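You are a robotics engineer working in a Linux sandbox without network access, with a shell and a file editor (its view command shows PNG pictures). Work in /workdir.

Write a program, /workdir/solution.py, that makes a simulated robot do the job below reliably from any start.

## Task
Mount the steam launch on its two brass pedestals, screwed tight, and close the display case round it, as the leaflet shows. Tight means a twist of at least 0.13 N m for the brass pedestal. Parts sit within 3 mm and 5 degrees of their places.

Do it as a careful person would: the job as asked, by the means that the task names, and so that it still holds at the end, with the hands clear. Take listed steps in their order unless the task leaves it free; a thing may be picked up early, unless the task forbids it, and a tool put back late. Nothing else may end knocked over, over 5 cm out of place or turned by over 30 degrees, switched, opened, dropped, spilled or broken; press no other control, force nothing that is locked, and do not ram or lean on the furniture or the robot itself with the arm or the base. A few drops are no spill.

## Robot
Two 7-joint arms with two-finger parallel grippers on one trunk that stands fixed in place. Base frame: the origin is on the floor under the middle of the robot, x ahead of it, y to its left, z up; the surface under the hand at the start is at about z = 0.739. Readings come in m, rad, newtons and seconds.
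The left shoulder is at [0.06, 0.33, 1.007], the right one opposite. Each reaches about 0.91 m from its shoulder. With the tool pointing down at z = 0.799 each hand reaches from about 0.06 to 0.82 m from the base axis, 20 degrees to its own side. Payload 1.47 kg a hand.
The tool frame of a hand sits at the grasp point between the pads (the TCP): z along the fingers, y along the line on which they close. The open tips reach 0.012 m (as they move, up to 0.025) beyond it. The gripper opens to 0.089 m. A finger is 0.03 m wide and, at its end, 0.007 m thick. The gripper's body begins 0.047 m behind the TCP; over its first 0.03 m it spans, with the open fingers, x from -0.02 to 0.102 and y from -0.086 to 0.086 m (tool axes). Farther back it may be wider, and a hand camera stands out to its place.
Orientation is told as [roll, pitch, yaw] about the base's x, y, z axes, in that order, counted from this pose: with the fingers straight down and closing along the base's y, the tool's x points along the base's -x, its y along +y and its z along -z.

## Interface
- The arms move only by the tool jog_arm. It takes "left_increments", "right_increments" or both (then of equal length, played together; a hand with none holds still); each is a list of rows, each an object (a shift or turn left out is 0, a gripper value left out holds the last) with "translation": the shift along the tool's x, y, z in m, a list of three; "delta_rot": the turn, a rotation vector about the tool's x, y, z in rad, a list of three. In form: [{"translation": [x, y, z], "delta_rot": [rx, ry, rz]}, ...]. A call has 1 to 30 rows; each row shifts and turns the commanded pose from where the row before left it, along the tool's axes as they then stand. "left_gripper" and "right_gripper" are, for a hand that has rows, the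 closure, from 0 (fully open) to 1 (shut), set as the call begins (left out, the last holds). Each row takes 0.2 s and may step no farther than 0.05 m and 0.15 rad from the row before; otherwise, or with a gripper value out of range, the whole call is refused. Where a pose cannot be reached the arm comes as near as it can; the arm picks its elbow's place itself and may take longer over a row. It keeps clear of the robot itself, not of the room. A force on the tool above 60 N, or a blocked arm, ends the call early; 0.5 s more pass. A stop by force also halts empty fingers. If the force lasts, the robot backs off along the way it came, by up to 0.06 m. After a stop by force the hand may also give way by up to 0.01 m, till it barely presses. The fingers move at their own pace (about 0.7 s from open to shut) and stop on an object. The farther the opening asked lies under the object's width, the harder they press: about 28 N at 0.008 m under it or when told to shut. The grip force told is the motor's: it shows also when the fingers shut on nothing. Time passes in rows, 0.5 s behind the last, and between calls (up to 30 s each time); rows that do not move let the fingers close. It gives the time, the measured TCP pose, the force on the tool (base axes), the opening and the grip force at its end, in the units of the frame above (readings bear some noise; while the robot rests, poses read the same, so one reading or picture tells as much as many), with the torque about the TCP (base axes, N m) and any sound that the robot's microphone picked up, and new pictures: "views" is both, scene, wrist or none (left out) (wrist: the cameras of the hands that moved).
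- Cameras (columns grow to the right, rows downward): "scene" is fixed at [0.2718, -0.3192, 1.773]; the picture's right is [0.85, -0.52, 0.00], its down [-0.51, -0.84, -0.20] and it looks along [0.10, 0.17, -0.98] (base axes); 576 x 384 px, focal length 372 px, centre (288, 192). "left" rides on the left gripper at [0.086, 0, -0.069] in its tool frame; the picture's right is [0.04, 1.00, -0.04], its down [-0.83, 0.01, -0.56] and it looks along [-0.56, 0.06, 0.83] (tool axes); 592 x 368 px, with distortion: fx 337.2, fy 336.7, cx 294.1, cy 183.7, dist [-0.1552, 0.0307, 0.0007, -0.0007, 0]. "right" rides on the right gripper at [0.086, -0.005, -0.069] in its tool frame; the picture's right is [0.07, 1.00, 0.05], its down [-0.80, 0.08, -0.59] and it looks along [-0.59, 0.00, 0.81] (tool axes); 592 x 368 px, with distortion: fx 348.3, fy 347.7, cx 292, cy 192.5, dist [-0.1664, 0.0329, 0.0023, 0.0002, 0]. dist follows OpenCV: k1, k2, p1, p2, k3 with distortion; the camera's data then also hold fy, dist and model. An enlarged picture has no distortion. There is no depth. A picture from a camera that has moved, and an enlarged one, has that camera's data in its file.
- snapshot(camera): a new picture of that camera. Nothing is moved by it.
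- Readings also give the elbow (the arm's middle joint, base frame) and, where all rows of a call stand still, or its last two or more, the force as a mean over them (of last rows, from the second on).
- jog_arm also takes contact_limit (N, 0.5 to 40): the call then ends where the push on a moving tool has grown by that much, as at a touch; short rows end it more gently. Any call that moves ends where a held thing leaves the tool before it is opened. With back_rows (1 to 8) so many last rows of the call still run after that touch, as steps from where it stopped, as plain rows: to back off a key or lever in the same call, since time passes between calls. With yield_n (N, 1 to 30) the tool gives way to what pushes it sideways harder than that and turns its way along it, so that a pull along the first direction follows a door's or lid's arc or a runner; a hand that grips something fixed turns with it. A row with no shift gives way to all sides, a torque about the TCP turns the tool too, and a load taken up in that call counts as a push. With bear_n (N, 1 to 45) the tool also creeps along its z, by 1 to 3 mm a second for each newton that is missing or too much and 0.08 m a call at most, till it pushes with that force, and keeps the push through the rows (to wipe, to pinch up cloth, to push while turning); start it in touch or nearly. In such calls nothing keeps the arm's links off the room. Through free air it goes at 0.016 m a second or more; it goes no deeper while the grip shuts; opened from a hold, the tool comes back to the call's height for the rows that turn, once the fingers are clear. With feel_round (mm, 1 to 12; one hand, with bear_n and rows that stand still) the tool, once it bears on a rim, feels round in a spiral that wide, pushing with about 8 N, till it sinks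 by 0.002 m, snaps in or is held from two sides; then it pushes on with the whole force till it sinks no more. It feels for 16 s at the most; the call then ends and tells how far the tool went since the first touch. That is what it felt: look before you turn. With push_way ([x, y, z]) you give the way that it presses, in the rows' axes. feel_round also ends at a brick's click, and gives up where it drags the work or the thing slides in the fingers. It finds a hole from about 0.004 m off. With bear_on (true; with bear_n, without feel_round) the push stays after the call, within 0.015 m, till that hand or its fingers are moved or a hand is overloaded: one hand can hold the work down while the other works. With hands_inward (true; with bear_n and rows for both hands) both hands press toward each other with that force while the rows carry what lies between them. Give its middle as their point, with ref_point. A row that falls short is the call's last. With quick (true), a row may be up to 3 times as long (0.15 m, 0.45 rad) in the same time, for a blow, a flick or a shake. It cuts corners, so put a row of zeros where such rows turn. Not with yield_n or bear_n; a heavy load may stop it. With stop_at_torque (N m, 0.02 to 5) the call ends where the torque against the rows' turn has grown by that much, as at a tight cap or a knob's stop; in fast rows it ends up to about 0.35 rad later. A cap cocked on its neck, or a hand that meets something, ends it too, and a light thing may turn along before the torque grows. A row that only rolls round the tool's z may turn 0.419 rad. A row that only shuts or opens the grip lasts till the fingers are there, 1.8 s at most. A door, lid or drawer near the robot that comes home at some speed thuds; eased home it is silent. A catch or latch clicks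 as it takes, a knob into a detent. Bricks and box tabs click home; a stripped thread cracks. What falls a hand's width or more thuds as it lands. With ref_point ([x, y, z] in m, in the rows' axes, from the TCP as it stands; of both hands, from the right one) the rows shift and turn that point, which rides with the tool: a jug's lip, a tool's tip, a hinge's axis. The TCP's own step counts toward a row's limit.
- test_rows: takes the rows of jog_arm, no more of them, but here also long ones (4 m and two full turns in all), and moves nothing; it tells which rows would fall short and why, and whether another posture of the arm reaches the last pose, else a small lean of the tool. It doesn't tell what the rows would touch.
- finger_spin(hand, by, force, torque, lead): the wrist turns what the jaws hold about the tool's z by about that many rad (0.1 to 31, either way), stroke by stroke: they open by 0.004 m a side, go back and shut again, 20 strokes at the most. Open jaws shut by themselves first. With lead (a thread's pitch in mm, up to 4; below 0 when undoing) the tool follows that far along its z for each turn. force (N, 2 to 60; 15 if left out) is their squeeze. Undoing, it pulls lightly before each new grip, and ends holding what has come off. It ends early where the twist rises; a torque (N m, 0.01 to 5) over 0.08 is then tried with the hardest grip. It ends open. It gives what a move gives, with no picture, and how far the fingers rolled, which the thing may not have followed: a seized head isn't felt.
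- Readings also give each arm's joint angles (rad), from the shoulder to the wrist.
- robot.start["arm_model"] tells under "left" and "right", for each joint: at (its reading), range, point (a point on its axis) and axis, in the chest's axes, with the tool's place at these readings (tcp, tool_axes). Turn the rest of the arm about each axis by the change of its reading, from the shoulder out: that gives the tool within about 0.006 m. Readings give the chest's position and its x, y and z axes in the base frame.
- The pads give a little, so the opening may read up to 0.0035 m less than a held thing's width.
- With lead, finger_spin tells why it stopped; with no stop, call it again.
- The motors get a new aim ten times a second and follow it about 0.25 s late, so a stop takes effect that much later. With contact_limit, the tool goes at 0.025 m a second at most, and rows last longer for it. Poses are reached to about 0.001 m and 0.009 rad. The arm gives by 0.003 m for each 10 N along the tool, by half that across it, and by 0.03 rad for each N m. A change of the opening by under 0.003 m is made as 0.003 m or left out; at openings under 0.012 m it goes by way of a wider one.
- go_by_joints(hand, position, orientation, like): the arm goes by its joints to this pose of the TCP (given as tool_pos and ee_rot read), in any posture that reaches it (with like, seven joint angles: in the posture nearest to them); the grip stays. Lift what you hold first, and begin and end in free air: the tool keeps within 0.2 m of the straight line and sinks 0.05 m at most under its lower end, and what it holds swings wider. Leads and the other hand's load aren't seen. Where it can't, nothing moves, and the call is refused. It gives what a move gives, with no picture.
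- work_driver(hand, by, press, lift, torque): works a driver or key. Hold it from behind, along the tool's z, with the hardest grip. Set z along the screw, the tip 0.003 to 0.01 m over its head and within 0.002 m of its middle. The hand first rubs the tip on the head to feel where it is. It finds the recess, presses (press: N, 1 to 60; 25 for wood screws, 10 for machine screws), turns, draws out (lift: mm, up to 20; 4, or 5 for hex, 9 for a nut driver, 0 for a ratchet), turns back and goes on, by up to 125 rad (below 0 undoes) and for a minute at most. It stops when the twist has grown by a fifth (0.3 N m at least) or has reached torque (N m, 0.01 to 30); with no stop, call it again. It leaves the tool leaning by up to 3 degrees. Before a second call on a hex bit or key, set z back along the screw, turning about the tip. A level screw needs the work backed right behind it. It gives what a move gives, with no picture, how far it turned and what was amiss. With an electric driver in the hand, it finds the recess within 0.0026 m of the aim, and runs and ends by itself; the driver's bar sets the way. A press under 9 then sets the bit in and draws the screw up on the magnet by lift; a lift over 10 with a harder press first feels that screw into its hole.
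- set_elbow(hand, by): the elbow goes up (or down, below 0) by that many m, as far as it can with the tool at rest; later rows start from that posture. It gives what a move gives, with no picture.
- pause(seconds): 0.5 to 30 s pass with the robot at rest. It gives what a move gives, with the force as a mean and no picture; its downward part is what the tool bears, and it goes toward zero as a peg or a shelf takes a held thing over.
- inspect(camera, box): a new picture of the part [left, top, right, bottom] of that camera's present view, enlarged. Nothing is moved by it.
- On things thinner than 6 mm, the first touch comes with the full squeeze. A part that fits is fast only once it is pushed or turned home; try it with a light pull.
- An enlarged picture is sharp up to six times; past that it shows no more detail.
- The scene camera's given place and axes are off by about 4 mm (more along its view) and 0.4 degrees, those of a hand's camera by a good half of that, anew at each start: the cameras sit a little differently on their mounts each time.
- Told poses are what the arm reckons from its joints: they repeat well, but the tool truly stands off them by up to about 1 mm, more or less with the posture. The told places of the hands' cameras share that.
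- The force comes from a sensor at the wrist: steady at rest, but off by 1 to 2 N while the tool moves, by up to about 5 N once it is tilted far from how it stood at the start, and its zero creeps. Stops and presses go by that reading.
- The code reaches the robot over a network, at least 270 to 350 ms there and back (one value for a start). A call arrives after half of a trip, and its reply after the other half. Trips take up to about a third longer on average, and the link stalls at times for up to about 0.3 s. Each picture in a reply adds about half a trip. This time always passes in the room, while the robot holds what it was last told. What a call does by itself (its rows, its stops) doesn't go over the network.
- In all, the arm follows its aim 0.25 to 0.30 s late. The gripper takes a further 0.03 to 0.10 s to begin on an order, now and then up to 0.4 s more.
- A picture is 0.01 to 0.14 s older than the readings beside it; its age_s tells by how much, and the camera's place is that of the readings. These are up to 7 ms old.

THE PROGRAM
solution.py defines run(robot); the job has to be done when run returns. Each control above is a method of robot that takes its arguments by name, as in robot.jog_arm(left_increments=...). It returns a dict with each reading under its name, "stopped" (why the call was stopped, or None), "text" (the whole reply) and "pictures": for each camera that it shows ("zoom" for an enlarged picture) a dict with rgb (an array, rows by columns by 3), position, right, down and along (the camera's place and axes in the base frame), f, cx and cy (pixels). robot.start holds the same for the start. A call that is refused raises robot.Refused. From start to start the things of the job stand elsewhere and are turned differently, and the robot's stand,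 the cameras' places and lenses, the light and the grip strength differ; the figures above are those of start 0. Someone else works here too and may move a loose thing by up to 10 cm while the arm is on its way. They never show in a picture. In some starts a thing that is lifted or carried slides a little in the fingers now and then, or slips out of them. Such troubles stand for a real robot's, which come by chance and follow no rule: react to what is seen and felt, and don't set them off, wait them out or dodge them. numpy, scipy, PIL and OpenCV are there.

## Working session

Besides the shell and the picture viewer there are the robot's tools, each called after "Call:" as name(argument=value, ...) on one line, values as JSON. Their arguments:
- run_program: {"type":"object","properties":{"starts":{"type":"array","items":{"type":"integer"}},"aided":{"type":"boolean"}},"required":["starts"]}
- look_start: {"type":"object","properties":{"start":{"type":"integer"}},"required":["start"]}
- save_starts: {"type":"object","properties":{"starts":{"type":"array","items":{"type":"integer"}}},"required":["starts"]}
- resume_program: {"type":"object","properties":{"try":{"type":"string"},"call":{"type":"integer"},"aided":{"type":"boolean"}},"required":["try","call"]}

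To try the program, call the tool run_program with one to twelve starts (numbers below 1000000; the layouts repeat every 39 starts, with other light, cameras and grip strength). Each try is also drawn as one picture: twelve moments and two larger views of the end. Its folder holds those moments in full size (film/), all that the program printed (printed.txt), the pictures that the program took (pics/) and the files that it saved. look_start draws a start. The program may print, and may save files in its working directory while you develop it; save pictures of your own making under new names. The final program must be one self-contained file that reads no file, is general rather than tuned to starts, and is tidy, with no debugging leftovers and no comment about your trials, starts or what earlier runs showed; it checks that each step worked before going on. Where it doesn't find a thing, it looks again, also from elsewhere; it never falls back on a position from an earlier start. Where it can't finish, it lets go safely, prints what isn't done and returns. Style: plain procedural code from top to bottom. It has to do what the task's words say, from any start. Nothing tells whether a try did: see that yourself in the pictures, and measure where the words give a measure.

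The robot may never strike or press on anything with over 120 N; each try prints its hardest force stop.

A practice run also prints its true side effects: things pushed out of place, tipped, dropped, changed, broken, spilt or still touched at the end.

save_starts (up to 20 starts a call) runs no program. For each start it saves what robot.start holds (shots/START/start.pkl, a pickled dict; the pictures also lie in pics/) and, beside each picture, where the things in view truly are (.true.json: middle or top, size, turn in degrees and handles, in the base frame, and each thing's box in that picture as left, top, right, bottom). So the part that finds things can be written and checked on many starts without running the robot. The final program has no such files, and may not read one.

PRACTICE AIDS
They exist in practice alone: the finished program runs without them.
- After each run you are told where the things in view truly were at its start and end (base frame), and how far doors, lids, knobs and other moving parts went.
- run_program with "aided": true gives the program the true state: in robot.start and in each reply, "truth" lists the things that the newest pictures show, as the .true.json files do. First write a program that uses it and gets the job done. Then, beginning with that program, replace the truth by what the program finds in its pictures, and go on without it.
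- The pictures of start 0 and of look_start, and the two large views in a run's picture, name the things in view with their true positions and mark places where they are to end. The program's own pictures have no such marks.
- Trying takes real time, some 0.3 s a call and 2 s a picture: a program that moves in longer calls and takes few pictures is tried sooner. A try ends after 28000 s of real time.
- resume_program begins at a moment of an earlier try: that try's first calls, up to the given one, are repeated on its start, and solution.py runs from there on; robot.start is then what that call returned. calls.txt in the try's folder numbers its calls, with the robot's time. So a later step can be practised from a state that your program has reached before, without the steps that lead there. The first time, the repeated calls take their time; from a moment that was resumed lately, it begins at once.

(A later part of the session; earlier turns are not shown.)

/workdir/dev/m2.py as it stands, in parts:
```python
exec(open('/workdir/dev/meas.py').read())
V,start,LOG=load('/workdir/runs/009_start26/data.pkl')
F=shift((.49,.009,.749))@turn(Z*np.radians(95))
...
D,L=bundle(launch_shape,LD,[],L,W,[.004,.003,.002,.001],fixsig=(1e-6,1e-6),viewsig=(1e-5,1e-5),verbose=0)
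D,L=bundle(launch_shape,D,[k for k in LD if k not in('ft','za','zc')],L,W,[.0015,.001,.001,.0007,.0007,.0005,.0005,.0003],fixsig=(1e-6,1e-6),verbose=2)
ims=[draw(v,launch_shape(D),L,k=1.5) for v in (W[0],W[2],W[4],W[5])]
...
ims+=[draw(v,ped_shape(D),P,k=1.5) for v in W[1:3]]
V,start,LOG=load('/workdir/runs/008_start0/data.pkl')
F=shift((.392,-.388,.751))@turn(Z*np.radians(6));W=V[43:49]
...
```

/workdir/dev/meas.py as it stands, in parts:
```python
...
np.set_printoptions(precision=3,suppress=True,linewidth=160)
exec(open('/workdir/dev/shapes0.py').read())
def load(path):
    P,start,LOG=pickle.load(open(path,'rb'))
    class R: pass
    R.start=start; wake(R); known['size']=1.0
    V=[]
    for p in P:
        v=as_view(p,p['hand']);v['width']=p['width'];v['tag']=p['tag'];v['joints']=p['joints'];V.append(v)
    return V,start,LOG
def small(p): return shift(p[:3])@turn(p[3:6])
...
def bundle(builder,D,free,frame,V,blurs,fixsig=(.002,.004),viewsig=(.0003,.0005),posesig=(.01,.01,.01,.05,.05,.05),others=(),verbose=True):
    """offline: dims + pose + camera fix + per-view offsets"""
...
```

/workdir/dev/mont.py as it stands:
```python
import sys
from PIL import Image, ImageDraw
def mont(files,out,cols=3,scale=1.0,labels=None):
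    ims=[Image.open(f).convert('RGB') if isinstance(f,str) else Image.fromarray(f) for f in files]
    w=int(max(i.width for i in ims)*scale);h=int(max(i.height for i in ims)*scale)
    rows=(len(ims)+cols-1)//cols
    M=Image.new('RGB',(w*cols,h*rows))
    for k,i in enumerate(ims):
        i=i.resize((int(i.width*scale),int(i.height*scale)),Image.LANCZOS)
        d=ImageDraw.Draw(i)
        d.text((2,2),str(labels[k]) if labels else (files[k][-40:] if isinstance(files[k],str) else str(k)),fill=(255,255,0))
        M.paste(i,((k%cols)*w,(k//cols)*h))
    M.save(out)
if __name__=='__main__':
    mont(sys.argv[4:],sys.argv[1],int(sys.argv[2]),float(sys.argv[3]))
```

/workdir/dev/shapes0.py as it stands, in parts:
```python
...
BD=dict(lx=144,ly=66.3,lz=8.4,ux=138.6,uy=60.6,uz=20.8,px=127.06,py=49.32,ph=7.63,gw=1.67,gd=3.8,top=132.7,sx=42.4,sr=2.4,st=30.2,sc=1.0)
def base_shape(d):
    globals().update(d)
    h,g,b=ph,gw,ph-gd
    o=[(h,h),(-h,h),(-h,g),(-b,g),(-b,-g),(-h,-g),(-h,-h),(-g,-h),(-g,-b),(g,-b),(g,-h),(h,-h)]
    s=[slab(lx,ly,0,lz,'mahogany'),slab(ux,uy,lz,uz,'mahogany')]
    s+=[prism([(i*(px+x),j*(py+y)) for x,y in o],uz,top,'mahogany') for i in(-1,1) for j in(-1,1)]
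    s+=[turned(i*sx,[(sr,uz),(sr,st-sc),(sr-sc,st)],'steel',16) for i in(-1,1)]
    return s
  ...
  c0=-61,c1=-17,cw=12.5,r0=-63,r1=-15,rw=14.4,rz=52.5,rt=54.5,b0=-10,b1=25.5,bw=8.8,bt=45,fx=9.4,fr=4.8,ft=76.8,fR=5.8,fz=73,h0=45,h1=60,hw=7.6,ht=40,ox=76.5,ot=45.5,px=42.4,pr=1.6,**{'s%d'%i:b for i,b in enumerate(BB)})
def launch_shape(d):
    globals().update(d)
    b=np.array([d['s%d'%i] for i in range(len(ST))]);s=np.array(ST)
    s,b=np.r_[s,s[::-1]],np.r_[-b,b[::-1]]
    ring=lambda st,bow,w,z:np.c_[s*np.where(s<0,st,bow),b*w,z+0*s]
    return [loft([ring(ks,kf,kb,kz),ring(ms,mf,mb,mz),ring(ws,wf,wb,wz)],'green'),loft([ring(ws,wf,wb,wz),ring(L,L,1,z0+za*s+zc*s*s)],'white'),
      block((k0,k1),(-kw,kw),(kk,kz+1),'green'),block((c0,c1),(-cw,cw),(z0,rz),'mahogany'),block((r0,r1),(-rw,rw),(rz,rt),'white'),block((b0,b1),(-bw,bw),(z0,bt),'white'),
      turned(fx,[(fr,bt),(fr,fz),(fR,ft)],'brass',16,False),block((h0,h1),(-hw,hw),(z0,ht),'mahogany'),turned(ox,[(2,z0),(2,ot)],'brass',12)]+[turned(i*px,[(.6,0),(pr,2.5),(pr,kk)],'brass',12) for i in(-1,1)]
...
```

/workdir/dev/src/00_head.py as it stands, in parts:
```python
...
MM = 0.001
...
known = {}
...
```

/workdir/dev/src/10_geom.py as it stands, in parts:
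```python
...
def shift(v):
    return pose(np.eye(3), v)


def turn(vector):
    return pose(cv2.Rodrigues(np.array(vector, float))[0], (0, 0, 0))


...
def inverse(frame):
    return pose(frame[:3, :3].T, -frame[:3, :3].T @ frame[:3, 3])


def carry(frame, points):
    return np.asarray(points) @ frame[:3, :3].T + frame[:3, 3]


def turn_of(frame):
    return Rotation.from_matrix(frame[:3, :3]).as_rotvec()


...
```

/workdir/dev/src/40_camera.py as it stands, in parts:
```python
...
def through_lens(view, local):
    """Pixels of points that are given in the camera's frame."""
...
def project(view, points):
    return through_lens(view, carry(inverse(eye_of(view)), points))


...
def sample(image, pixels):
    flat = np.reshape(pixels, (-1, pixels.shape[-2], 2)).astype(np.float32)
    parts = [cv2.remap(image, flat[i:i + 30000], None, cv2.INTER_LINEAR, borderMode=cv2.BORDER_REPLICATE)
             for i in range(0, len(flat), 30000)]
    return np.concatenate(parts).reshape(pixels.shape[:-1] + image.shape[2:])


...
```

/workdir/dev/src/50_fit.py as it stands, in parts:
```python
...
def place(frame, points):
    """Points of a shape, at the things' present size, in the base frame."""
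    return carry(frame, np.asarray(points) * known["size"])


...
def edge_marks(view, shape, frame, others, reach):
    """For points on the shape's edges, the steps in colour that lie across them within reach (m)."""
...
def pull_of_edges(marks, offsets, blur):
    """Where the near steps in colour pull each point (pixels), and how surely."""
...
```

View /tmp/m.png

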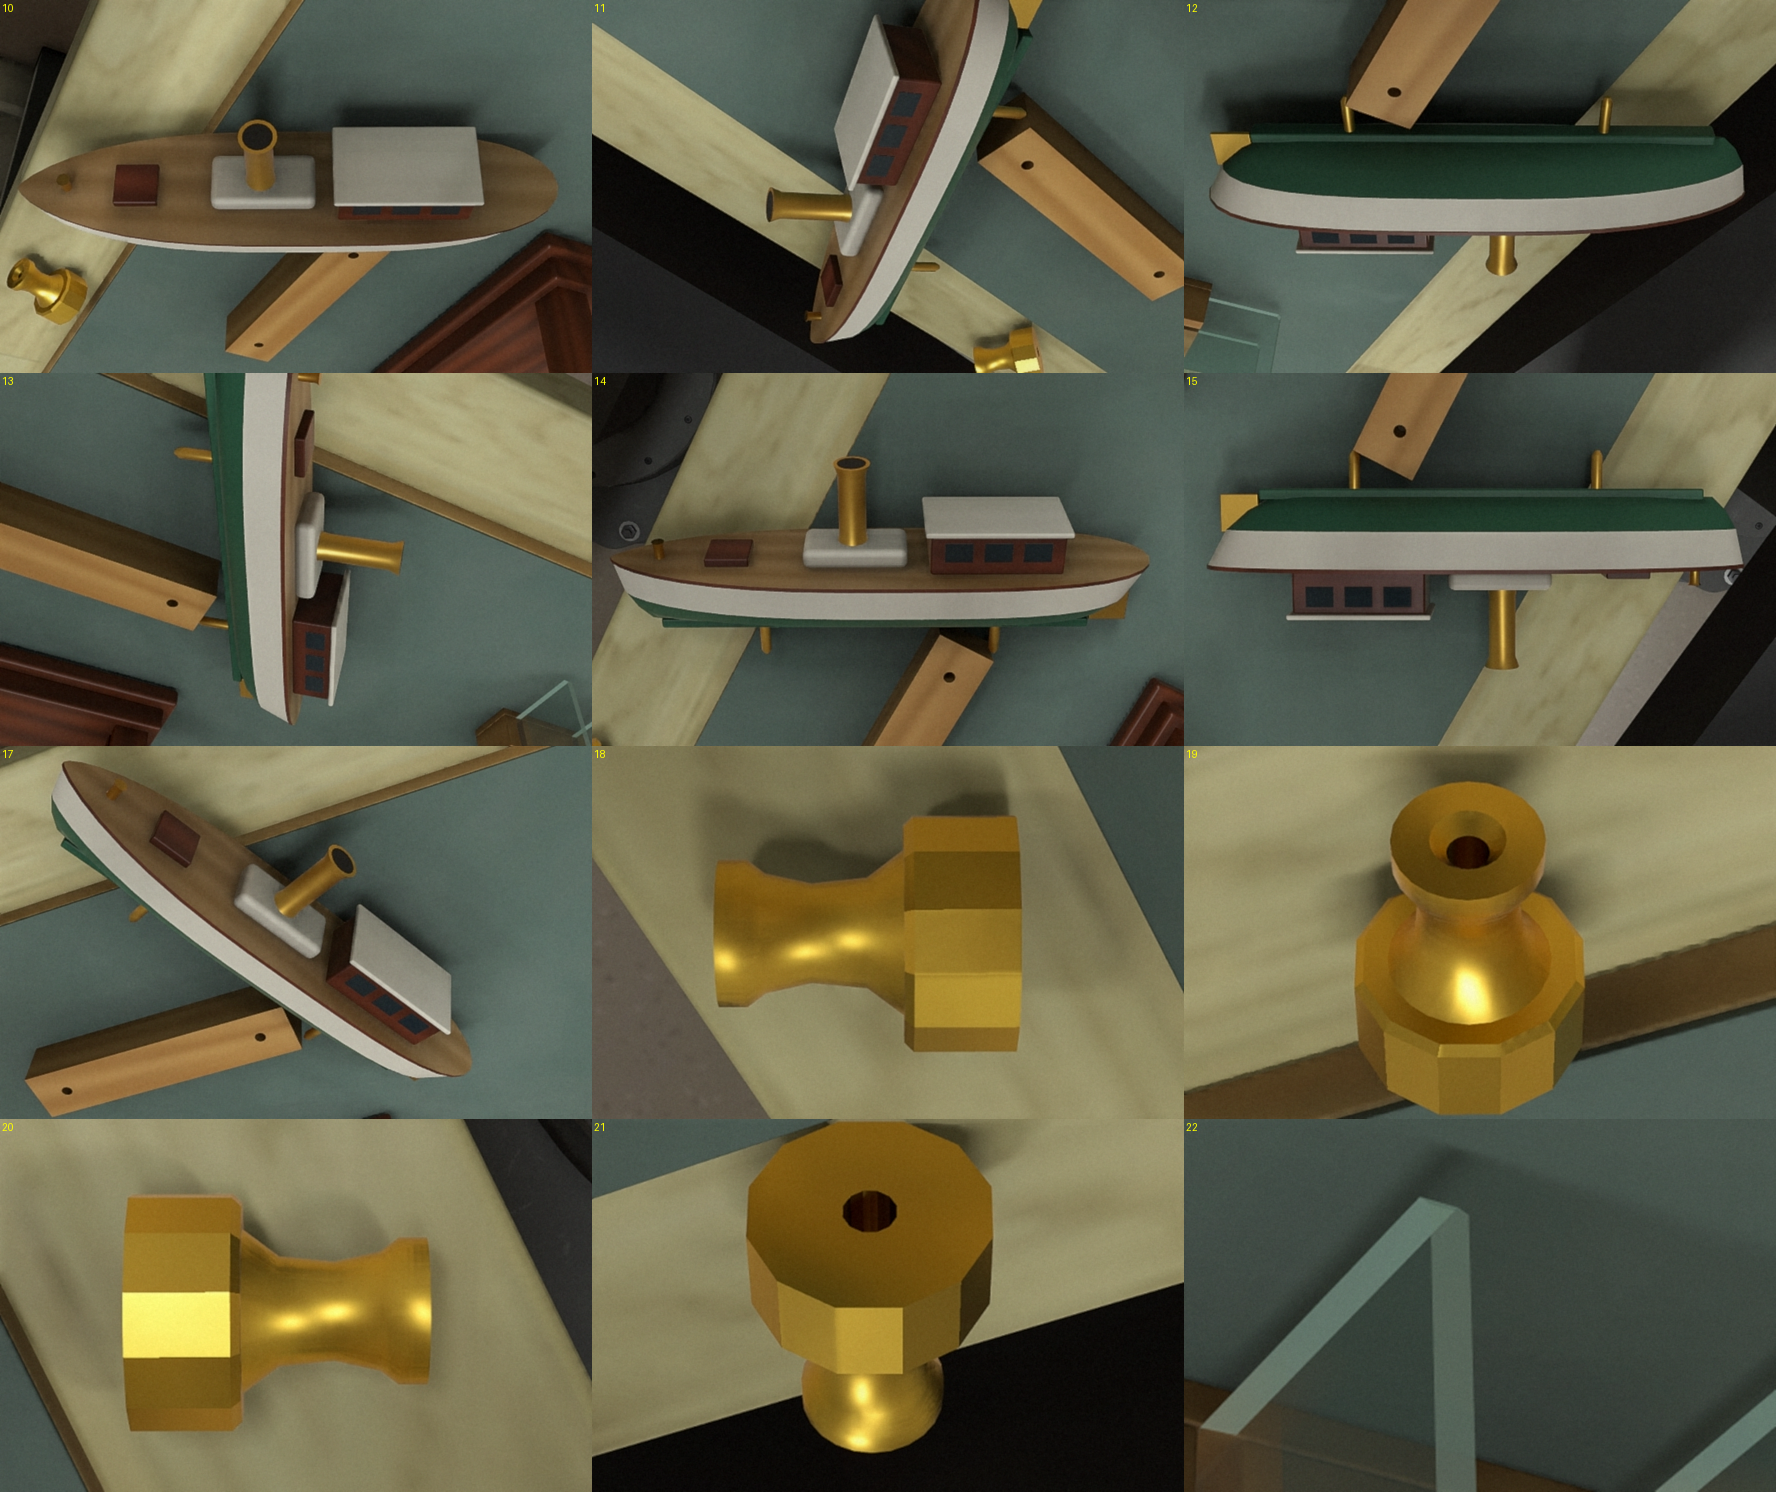

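```bash
cd /workdir/dev; python3 - <<'E'
s=open('shapes0.py').read()
s=s.replace("def launch_shape","LD.update({'z0': 37.5, 'wz': 23.7, 'wb': 0.86, 'ws': 87.88, 'wf': 91.71, 'mz': 17, 'mb': 0.6, 'ms': 80, 'mf': 87.75, 'kz': 13, 'kb': 0.22, 'ks': 73.32, 'kf': 82.58, 'kk': 10.3, 'k0': -75.95, 'k1': 79.27, 'kw': 2, 'c0': -62.37, 'c1': -17.47, 'cw': 12.86, 'r0': -64.44, 'r1': -15.4, 'rw': 14.45, 'rz': 52.4, 'rt': 54.1, 'b0': -9.17, 'b1': 26.01, 'bw': 8.4, 'bt': 44.5, 'fx': 9.31, 'fr': 4.77, 'fR': 5.8,'h0': 45.39, 'h1': 60.29, 'hw': 7.24, 'ht': 40.8, 'ox': 77.3, 'ot': 45, 'px': 42.5,'s0': 2.7, 's1': 6.7, 's2': 11.42, 's3': 15.73, 's4': 18.97, 's5': 21.35, 's6': 22.43, 's7': 22.5, 's8': 22.13, 's9': 20.61, 's10': 17.88, 's11': 13.54, 's12': 8.35, 's13': 3.57, 's14': 0.3})\ndef launch_shape")
open('shapes0.py','w').write(s)
s=open('meas.py').read()
s=s.replace("exec(open('/workdir/dev/shapes0.py').read())","_g=dict(globals());exec(open('/workdir/dev/shapes0.py').read(),_g);globals().update({k:v for k,v in _g.items() if k.endswith(('_shape','D'))})")
open('meas.py','w').write(s)
E
sed -i "s/('ft','za','zc')/('ft','za','zc','pr','s14','mz')/; s/\[.0015,.001,.001,.0007,.0007,.0005,.0005,.0003\]/[.0007,.0007,.0005,.0005,.0004,.0003,.0003]/; s/verbose=2/verbose=1/" m2.py; python3 m2.py | tail -n +3
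```

```text
1.016689045128434
frame [307.972 104.69  762.242] [  26.326  -96.682 -119.375] fix [ 2.203 -0.911 -5.593] [-0.047 -0.103  0.042]
{'z0': 41.16, 'za': 0.01, 'zc': 0.01, 'L': 95.2, 'wz': 27.32, 'wb': 0.86, 'ws': 87.93, 'wf': 91.94, 'mz': 17.0, 'mb': 0.39, 'ms': 75.45, 'mf': 85.13, 'kz': 15.86, 'kb': 0.07, 'ks': 72.88, 'kf': 82.18, 'kk': 13.49, 'k0': -75.79, 'k1': 79.41, 'kw': 3.22, 'c0': -62.3, 'c1': -17.32, 'cw': 12.87, 'r0': -64.31, 'r1': -15.24, 'rw': 14.45, 'rz': 56.07, 'rt': 57.71, 'b0': -9.03, 'b1': 26.16, 'bw': 7.94, 'bt': 48.15, 'fx': 9.46, 'fr': 4.78, 'ft': 76.8, 'fR': 6.19, 'fz': 73.06, 'h0': 45.56, 'h1': 60.42, 'hw': 7.26, 'ht': 44.4, 'ox': 77.79, 'ot': 47.29, 'px': 42.69, 'pr': 1.6, 's0': 1.71, 's1': 6.38, 's2': 11.32, 's3': 15.66, 's4': 18.93, 's5': 21.32, 's6': 22.43, 's7': 22.53, 's8': 22.12, 's9': 20.64, 's10': 17.9, 's11': 13.53, 's12': 8.34, 's13': 3.62, 's14': 0.3}
frame [256.475 -13.745 749.218] [ 56.787 -85.819 -85.683] fix [ 2.203 -0.911 -5.593] [-0.047 -0.103  0.042]
{'R': 12.35, 'f': 10.5, 'R2': 11.41, 'f2': 11.46, 'r1': 8.55, 'r2': 5.68, 'z2': 15.25, 'r3': 5.12, 'z3': 20.97, 'r4': 6.17, 'z4': 25.84, 'r5': 7.61, 'z5': 27.48, 'H': 30.48, 'cs': 3.79}
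frame [ 392.079 -387.656  750.814] [ 0.    -0.     5.527] fix [2.432 0.576 5.206] [ 0.048 -0.35   0.134]
{'lx': 140.91, 'ly': 62.77, 't': 11.26, 'wx': 121.8, 'wy': 43.63, 'bar': 11.46, 'kr': 10.42, 'k0': 22.73, 'k1': 31.52, 'kf': 8.31}
```

View /tmp/m.png

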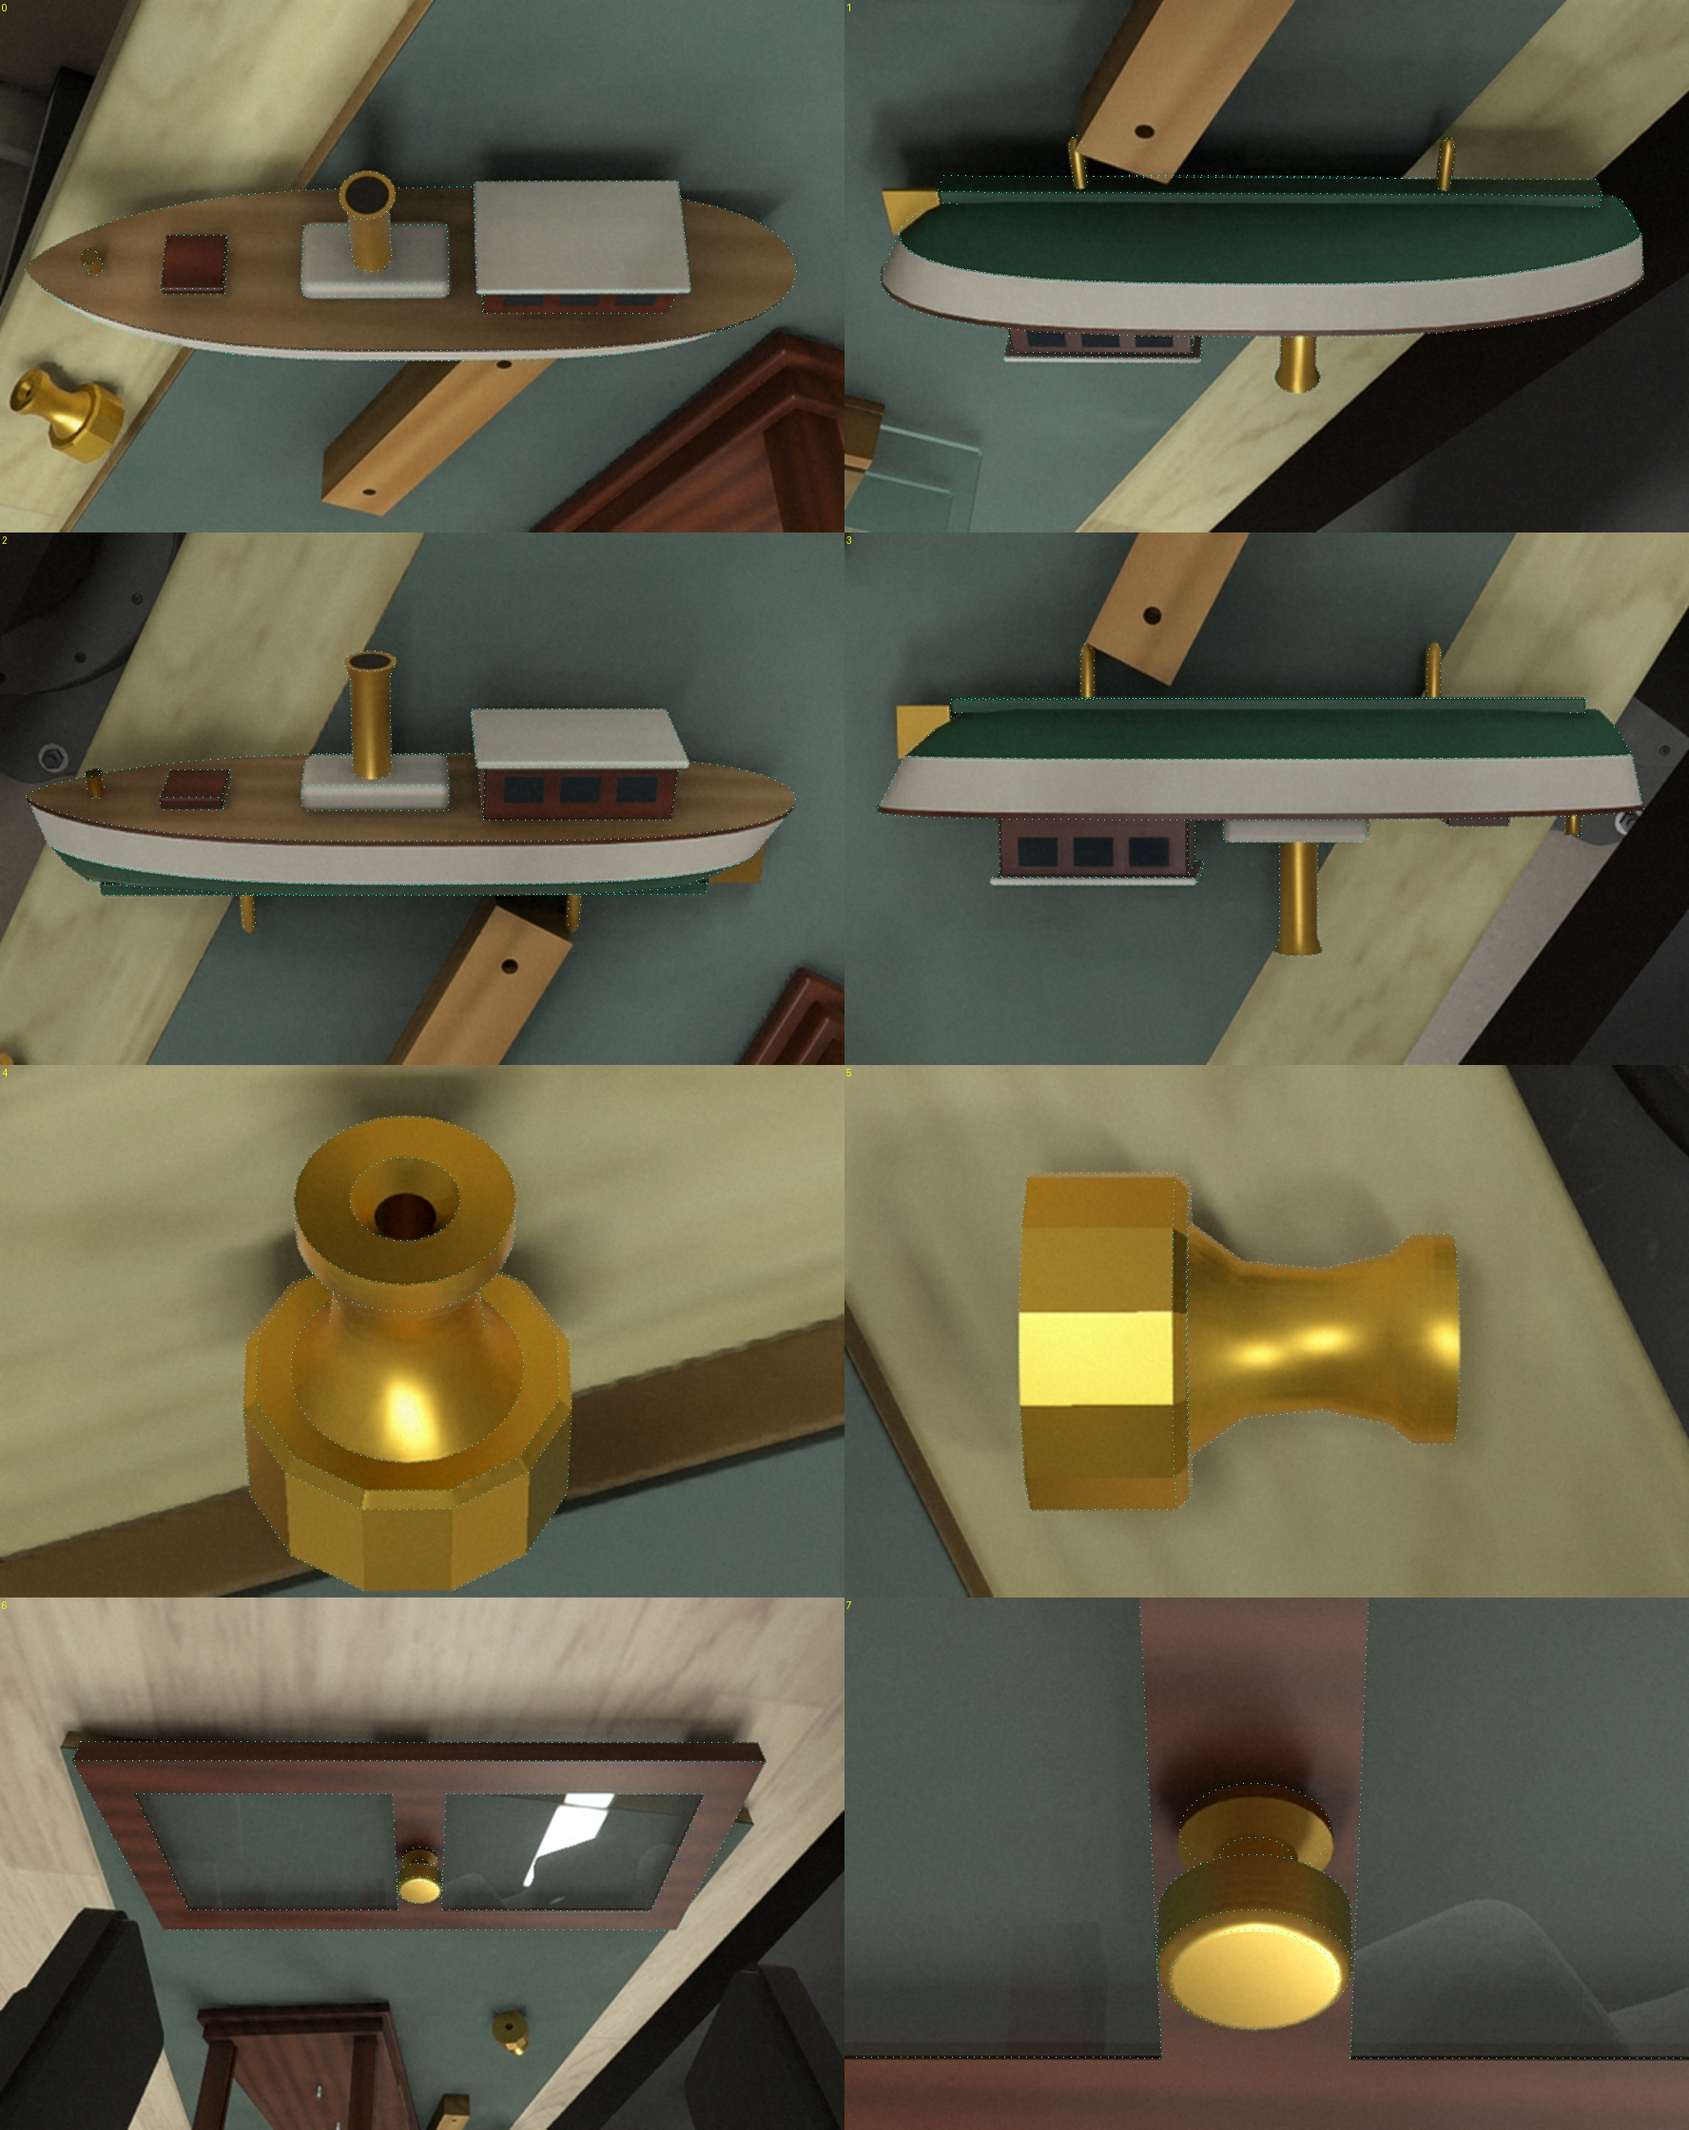

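```bash
cd /workdir/dev; cat > m3.py <<'E'
exec(open('/workdir/dev/meas.py').read())
ps=(.01,.01,.01,1e-6,1e-6,.05)
for path,n,pos,yaw,size in(('008_start0',27,(.437,-.066,.751),-80,1),('009_start26',10,(.49,.009,.749),95,1.014),('009_start1',9,(.571,-.05,.761),-96,1.011)):
  V,start,LOG=load(f'/workdir/runs/{path}/data.pkl');known['size']=size
  V=[v for v in V[:n] if v['tag']!='launch']
  F=shift(pos)@turn(Z*np.radians(yaw))
  D,F=bundle(base_shape,BD,[],F,V[:15],[.003,.002,.001,.0007],viewsig=(1e-5,1e-5),posesig=ps,verbose=0)
  sh=base_shape(BD);x=np.zeros(16+3*len(V));fix0=known['fix']['left'].copy();F0=F
  M=[edge_marks(v,sh,F,(),.003) for v in V]
  def off(x,i):
      m=M[i];v=m['view'];eye=shift(x[16+3*i:][:3])@v['told']@fix0@small(x[6:12])
      loc=carry(inverse(eye),place(F0@small(x[:6]),m['points']*(1+x[12])))*(1+x[13],1+x[13],1)
      return np.sum((through_lens(v,loc)+(x[14:16] if v['dist'] is not None else 0)-m['pixels'])*m['normals'],1)
  sig=np.r_[ps,.002,.002,.005,.004,.004,.004,.02,.02,1,1,np.full(3*len(V),.0002)]
  for blur in [.001]*3+[.0005]*3+[.0003]*4+[.0002]*6:
      H=np.diag(1/sig**2);g=-x/sig**2;st=[]
      for i,m in enumerate(M):
          ix=np.r_[:16,16+3*i:19+3*i];o=off(x,i)
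          J=np.array([(off(x+1e-6*np.eye(len(x))[k],i)-o)/1e-6 for k in ix]).T
          t,w=pull_of_edges(m,o,blur);st.append(np.sqrt(np.sum(w*(t-o)**2)/w.sum()));w=w/np.maximum(blur/m['grain'],1)**2
          H[np.ix_(ix,ix)]+=J.T@(J*w[:,None]);g[ix]+=J.T@(w*(t-o))
      x=x+np.linalg.solve(H,g)
  fx=fix0@small(x[6:12]);sd=np.sqrt(np.diag(np.linalg.inv(H)))
  print(path,(F0@small(x[:6]))[:3,3]*1000,'fix',fx[:3,3]*1000,np.degrees(turn_of(fx)),'size %.4f f %.4f+-%.4f'%(size*(1+x[12]),x[13],sd[13]),x[14:16],np.mean(st));print(np.round(x[16:].reshape(-1,3).T*1000,2))
E
python3 m3.py
```

```text
008_start0 [436.999 -66.479 750.993] fix [-1.94   0.059 -4.284] [ 0.119 -0.133 -0.184] size 0.9997 f -0.0001+-0.0007 [-0.061  0.18 ] 0.562933402468885
[[ 0.05 -0.06 -0.2   0.02  0.05 -0.03 -0.09  0.05  0.07 -0.1  -0.16 -0.13 -0.21 -0.12 -0.04  0.17  0.27  0.33  0.3  -0.17 -0.04  0.04  0.15  0.51 -0.37 -0.19
  -0.11]
 [-0.12 -0.03 -0.   -0.03  0.09  0.27 -0.   -0.04 -0.04  0.08  0.09  0.12  0.11  0.   -0.05 -0.02 -0.05  0.06 -0.06  0.19  0.14 -0.16  0.09 -0.06 -0.27 -0.15
  -0.17]
 [-0.24 -0.54 -0.77 -0.03 -0.1   0.07 -0.01 -0.09 -0.34 -0.1  -0.06  0.27  0.    0.17  0.4  -0.04  0.18  0.16  0.1   0.26  0.09  0.23  0.01  0.45  0.38 -0.26
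  -0.2 ]]
009_start26 [489.688   9.249 748.59 ] fix [ 1.989 -0.86  -3.961] [-0.029 -0.062  0.027] size 1.0140 f -0.0038+-0.0010 [0. 0.] 0.37923393945658734
[[-0.15 -0.01 -0.1   0.09 -0.    0.05 -0.08  0.16  0.07 -0.03]
 [-0.1   0.21 -0.12  0.14  0.11 -0.16 -0.08  0.12 -0.15  0.02]
 [-0.22  0.03 -0.12  0.36 -0.17 -0.06 -0.02  0.1   0.04  0.06]]
009_start1 [571.204 -49.306 761.512] fix [-3.538  0.814 -1.144] [ 0.08   0.285 -0.306] size 1.0123 f -0.0055+-0.0013 [0. 0.] 0.4503747547878806
[[ 0.04 -0.16 -0.08 -0.08 -0.19  0.1   0.14  0.23]
 [ 0.01 -0.16  0.02 -0.01 -0.02  0.05 -0.1   0.21]
 [-0.26 -0.34  0.07  0.41  0.06  0.05 -0.03  0.05]]
```

```bash
cd /workdir; python3 - <<'E'
import json,os,numpy as np
for i in sorted(map(int,os.listdir('shots'))):
    if not os.path.exists(f'shots/{i}/start.pkl'): continue
    t=json.load(open(f'shots/{i}/pics/000_scene.true.json'))['things']
    P=[o for o in t if 'pane' in o['name']]
    if len(P)!=4 or max(o['tilt'] for o in P)>1 or i==53:
        print(i)
        for o in t: print('   ',o['name'],o['centre'],o['yaw'],o['tilt'],o['foot_top_z'])
E
cd dev; cat > m4.py <<'E'
exec(open('/workdir/dev/meas.py').read())
V,start,LOG=load('/workdir/runs/009_start26/data.pkl')
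known['fix']['left']=small(np.r_[2.2e-3,-.9e-3,-5.6e-3,np.radians([-.047,-.103,.042])]);known['size']=1.016
def ortho(v,F,xs,ys,z,k=3):
    a,b=np.meshgrid(np.arange(xs[0],xs[1],1/k),np.arange(ys[1],ys[0],-1/k))
    im=sample(v['rgb'],project(v,place(F,np.stack([a,b,a*0+z],-1)*MM))).copy()
    for x in range(xs[0],xs[1],10):
        for y in range(ys[0],ys[1],10): cv2.circle(im,((x-xs[0])*k,(ys[1]-y)*k),2 if x%50==0 and y%50==0 else 0,(0,255,255),-1)
    return im
F=shift((.427,.016,.7486))@turn(Z*np.radians(3.2))
mont([ortho(V[26],F,(-130,170),(180,380),17),ortho(V[28],F,(-130,170),(180,380),17),ortho(V[14],F,(-170,0),(-50,150),20),ortho(V[17],F,(-170,0),(-50,150),20)],'/tmp/m.png',2,.8)
E
python3 m4.py
```

```text
15
    display case base [0.49, -0.073, 0.816] -79.0 0 [0.751, 0.882]
    model steam launch [0.272, 0.161, 0.769] 52.0 75 [0.72, 0.818]
    display case lid [0.416, -0.313, 0.766] -173.0 0 [0.751, 0.782]
    long pane [0.464, 0.263, 0.809] -3.0 1 [0.754, 0.864]
    short pane [0.528, 0.19, 0.805] 2.0 5 [0.751, 0.86]
    long pane [0.462, 0.229, 0.809] -3.0 1 [0.754, 0.864]
    short pane [0.524, 0.147, 0.809] -3.0 0 [0.754, 0.864]
    brass pedestal [0.269, -0.113, 0.762] 64.0 90 [0.748, 0.777]
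    brass pedestal [0.359, -0.192, 0.762] 68.0 90 [0.748, 0.777]
    display case project board [0.43, -0.05, 0.755] -93.0 0 [0.739, 0.771]
    display case leaflet [0.749, -0.155, 0.872] -93.0 0 [0.739, 1.005]
19
    display case base [0.516, -0.007, 0.825] -77.0 0 [0.759, 0.891]
    model steam launch [0.363, 0.046, 0.803] 101.0 0 [0.765, 0.841]
    display case lid [0.501, -0.266, 0.775] -160.0 0 [0.759, 0.79]
    long pane [0.42, 0.326, 0.814] 11.0 4 [0.759, 0.869]
    short pane [0.498, 0.252, 0.818] 11.0 1 [0.763, 0.873]
    long pane [0.425, 0.285, 0.818] 11.0 1 [0.763, 0.873]
    short pane [0.504, 0.22, 0.818] 11.0 0 [0.763, 0.873]
    brass pedestal [0.273, -0.033, 0.759] -169.0 104 [0.74, 0.777]
    brass pedestal [0.434, -0.155, 0.771] 38.0 90 [0.756, 0.786]
    display case project board [0.457, 0.006, 0.764] -79.0 0 [0.748, 0.78]
    display case leaflet [0.754, 0.101, 0.881] -88.0 0 [0.748, 1.013]
23
    display case base [0.606, -0.022, 0.816] -93.0 0 [0.751, 0.881]
    model steam launch [0.481, 0.148, 0.772] -145.0 55 [0.731, 0.814]
    display case lid [0.517, -0.326, 0.766] -92.0 0 [0.751, 0.781]
    long pane [0.658, 0.302, 0.809] -14.0 1 [0.754, 0.864]
    short pane [0.709, 0.223, 0.805] -4.0 2 [0.751, 0.86]
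    long pane [0.65, 0.27, 0.809] -14.0 1 [0.754, 0.864]
    short pane [0.695, 0.178, 0.809] -14.0 0 [0.754, 0.864]
    brass pedestal [0.394, 0.022, 0.752] -32.0 90 [0.739, 0.764]
    brass pedestal [0.448, -0.108, 0.766] -103.0 0 [0.751, 0.781]
    display case project board [0.566, 0.004, 0.755] -104.0 0 [0.739, 0.771]
25
    display case base [0.501, 0.03, 0.822] 89.0 0 [0.755, 0.889]
    model steam launch [0.346, 0.25, 0.793] -2.0 0 [0.755, 0.832]
    display case lid [0.45, -0.313, 0.77] -178.0 0 [0.755, 0.786]
    long pane [0.47, 0.364, 0.814] -1.0 1 [0.758, 0.871]
    short pane [0.529, 0.295, 0.811] -6.0 2 [0.754, 0.867]
    long pane [0.47, 0.329, 0.814] -1.0 1 [0.758, 0.871]
    short pane [0.536, 0.247, 0.814] -1.0 1 [0.758, 0.871]
    brass pedestal [0.307, -0.046, 0.767] 44.0 90 [0.751, 0.782]
    brass pedestal [0.345, -0.09, 0.767] -4.0 90 [0.751, 0.782]
    display case project board [0.447, 0.044, 0.759] -91.0 0 [0.743, 0.776]
26
    display case base [0.49, 0.009, 0.816] 95.0 0 [0.749, 0.883]
    model steam launch [0.289, 0.138, 0.77] -149.0 78 [0.739, 0.801]
    display case lid [0.403, -0.317, 0.764] -85.0 0 [0.749, 0.78]
    long pane [0.429, 0.337, 0.809] 3.0 2 [0.752, 0.865]
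    short pane [0.5, 0.259, 0.809] 3.0 1 [0.752, 0.865]
    long pane [0.431, 0.303, 0.809] 3.0 2 [0.752, 0.865]
    short pane [0.502, 0.224, 0.809] 3.0 1 [0.752, 0.865]
    brass pedestal [0.242, -0.008, 0.749] -113.0 90 [0.734, 0.764]
    brass pedestal [0.399, -0.14, 0.761] 30.0 90 [0.745, 0.776]
    display case project board [0.427, 0.016, 0.753] -87.0 0 [0.737, 0.77]
    display case leaflet [0.749, -0.004, 0.87] -91.0 0 [0.737, 1.002]
29
    display case base [0.655, 0.058, 0.815] 76.0 0 [0.749, 0.88]
    model steam launch [0.494, 0.069, 0.793] 101.0 0 [0.754, 0.831]
    display case lid [0.605, -0.307, 0.764] -65.0 0 [0.749, 0.78]
    long pane [0.545, 0.341, 0.808] 11.0 1 [0.753, 0.862]
    short pane [0.608, 0.285, 0.804] 27.0 4 [0.749, 0.859]
    long pane [0.552, 0.308, 0.808] 11.0 1 [0.753, 0.862]
    short pane [0.632, 0.244, 0.808] 11.0 0 [0.753, 0.862]
    brass pedestal [0.441, -0.075, 0.753] -149.0 76 [0.738, 0.769]
    brass pedestal [0.724, -0.139, 0.761] -13.0 90 [0.746, 0.776]
    display case project board [0.588, 0.03, 0.754] -79.0 0 [0.738, 0.77]
31
    display case base [0.634, -0.018, 0.825] -85.0 0 [0.757, 0.893]
    model steam launch [0.472, 0.189, 0.796] -47.0 0 [0.757, 0.836]
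    display case lid [0.62, -0.337, 0.773] -100.0 0 [0.757, 0.789]
    long pane [0.631, 0.329, 0.818] -5.0 1 [0.761, 0.875]
    short pane [0.688, 0.253, 0.814] -10.0 4 [0.757, 0.871]
    long pane [0.628, 0.294, 0.818] -5.0 1 [0.761, 0.875]
    short pane [0.689, 0.206, 0.818] -5.0 1 [0.761, 0.875]
    brass pedestal [0.484, -0.056, 0.769] 91.0 90 [0.754, 0.785]
    brass pedestal [0.523, -0.162, 0.769] 97.0 90 [0.754, 0.785]
    display case project board [0.583, 0.008, 0.762] -95.0 0 [0.745, 0.778]
53
    display case base [0.558, 0.114, 0.808] -114.0 0 [0.742, 0.875]
    model steam launch [0.337, 0.16, 0.78] 100.0 0 [0.742, 0.819]
    display case lid [0.422, -0.2, 0.758] -135.0 0 [0.742, 0.773]
    long pane [0.462, 0.437, 0.801] 2.0 1 [0.746, 0.857]
    short pane [0.531, 0.359, 0.801] 2.0 0 [0.746, 0.857]
    long pane [0.463, 0.402, 0.801] 2.0 1 [0.746, 0.857]
    short pane [0.531, 0.325, 0.801] 2.0 0 [0.746, 0.857]
    brass pedestal [0.279, -0.02, 0.741] -156.0 104 [0.723, 0.759]
    brass pedestal [0.369, -0.01, 0.757] -125.0 0 [0.742, 0.772]
    display case project board [0.452, 0.12, 0.747] -88.0 0 [0.731, 0.763]
    display case leaflet [0.78, 0.204, 0.863] -83.0 0 [0.731, 0.996]Traceback (most recent call last):
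  File "<stdin>", line 8, in <module>
KeyError: 'yaw'
```

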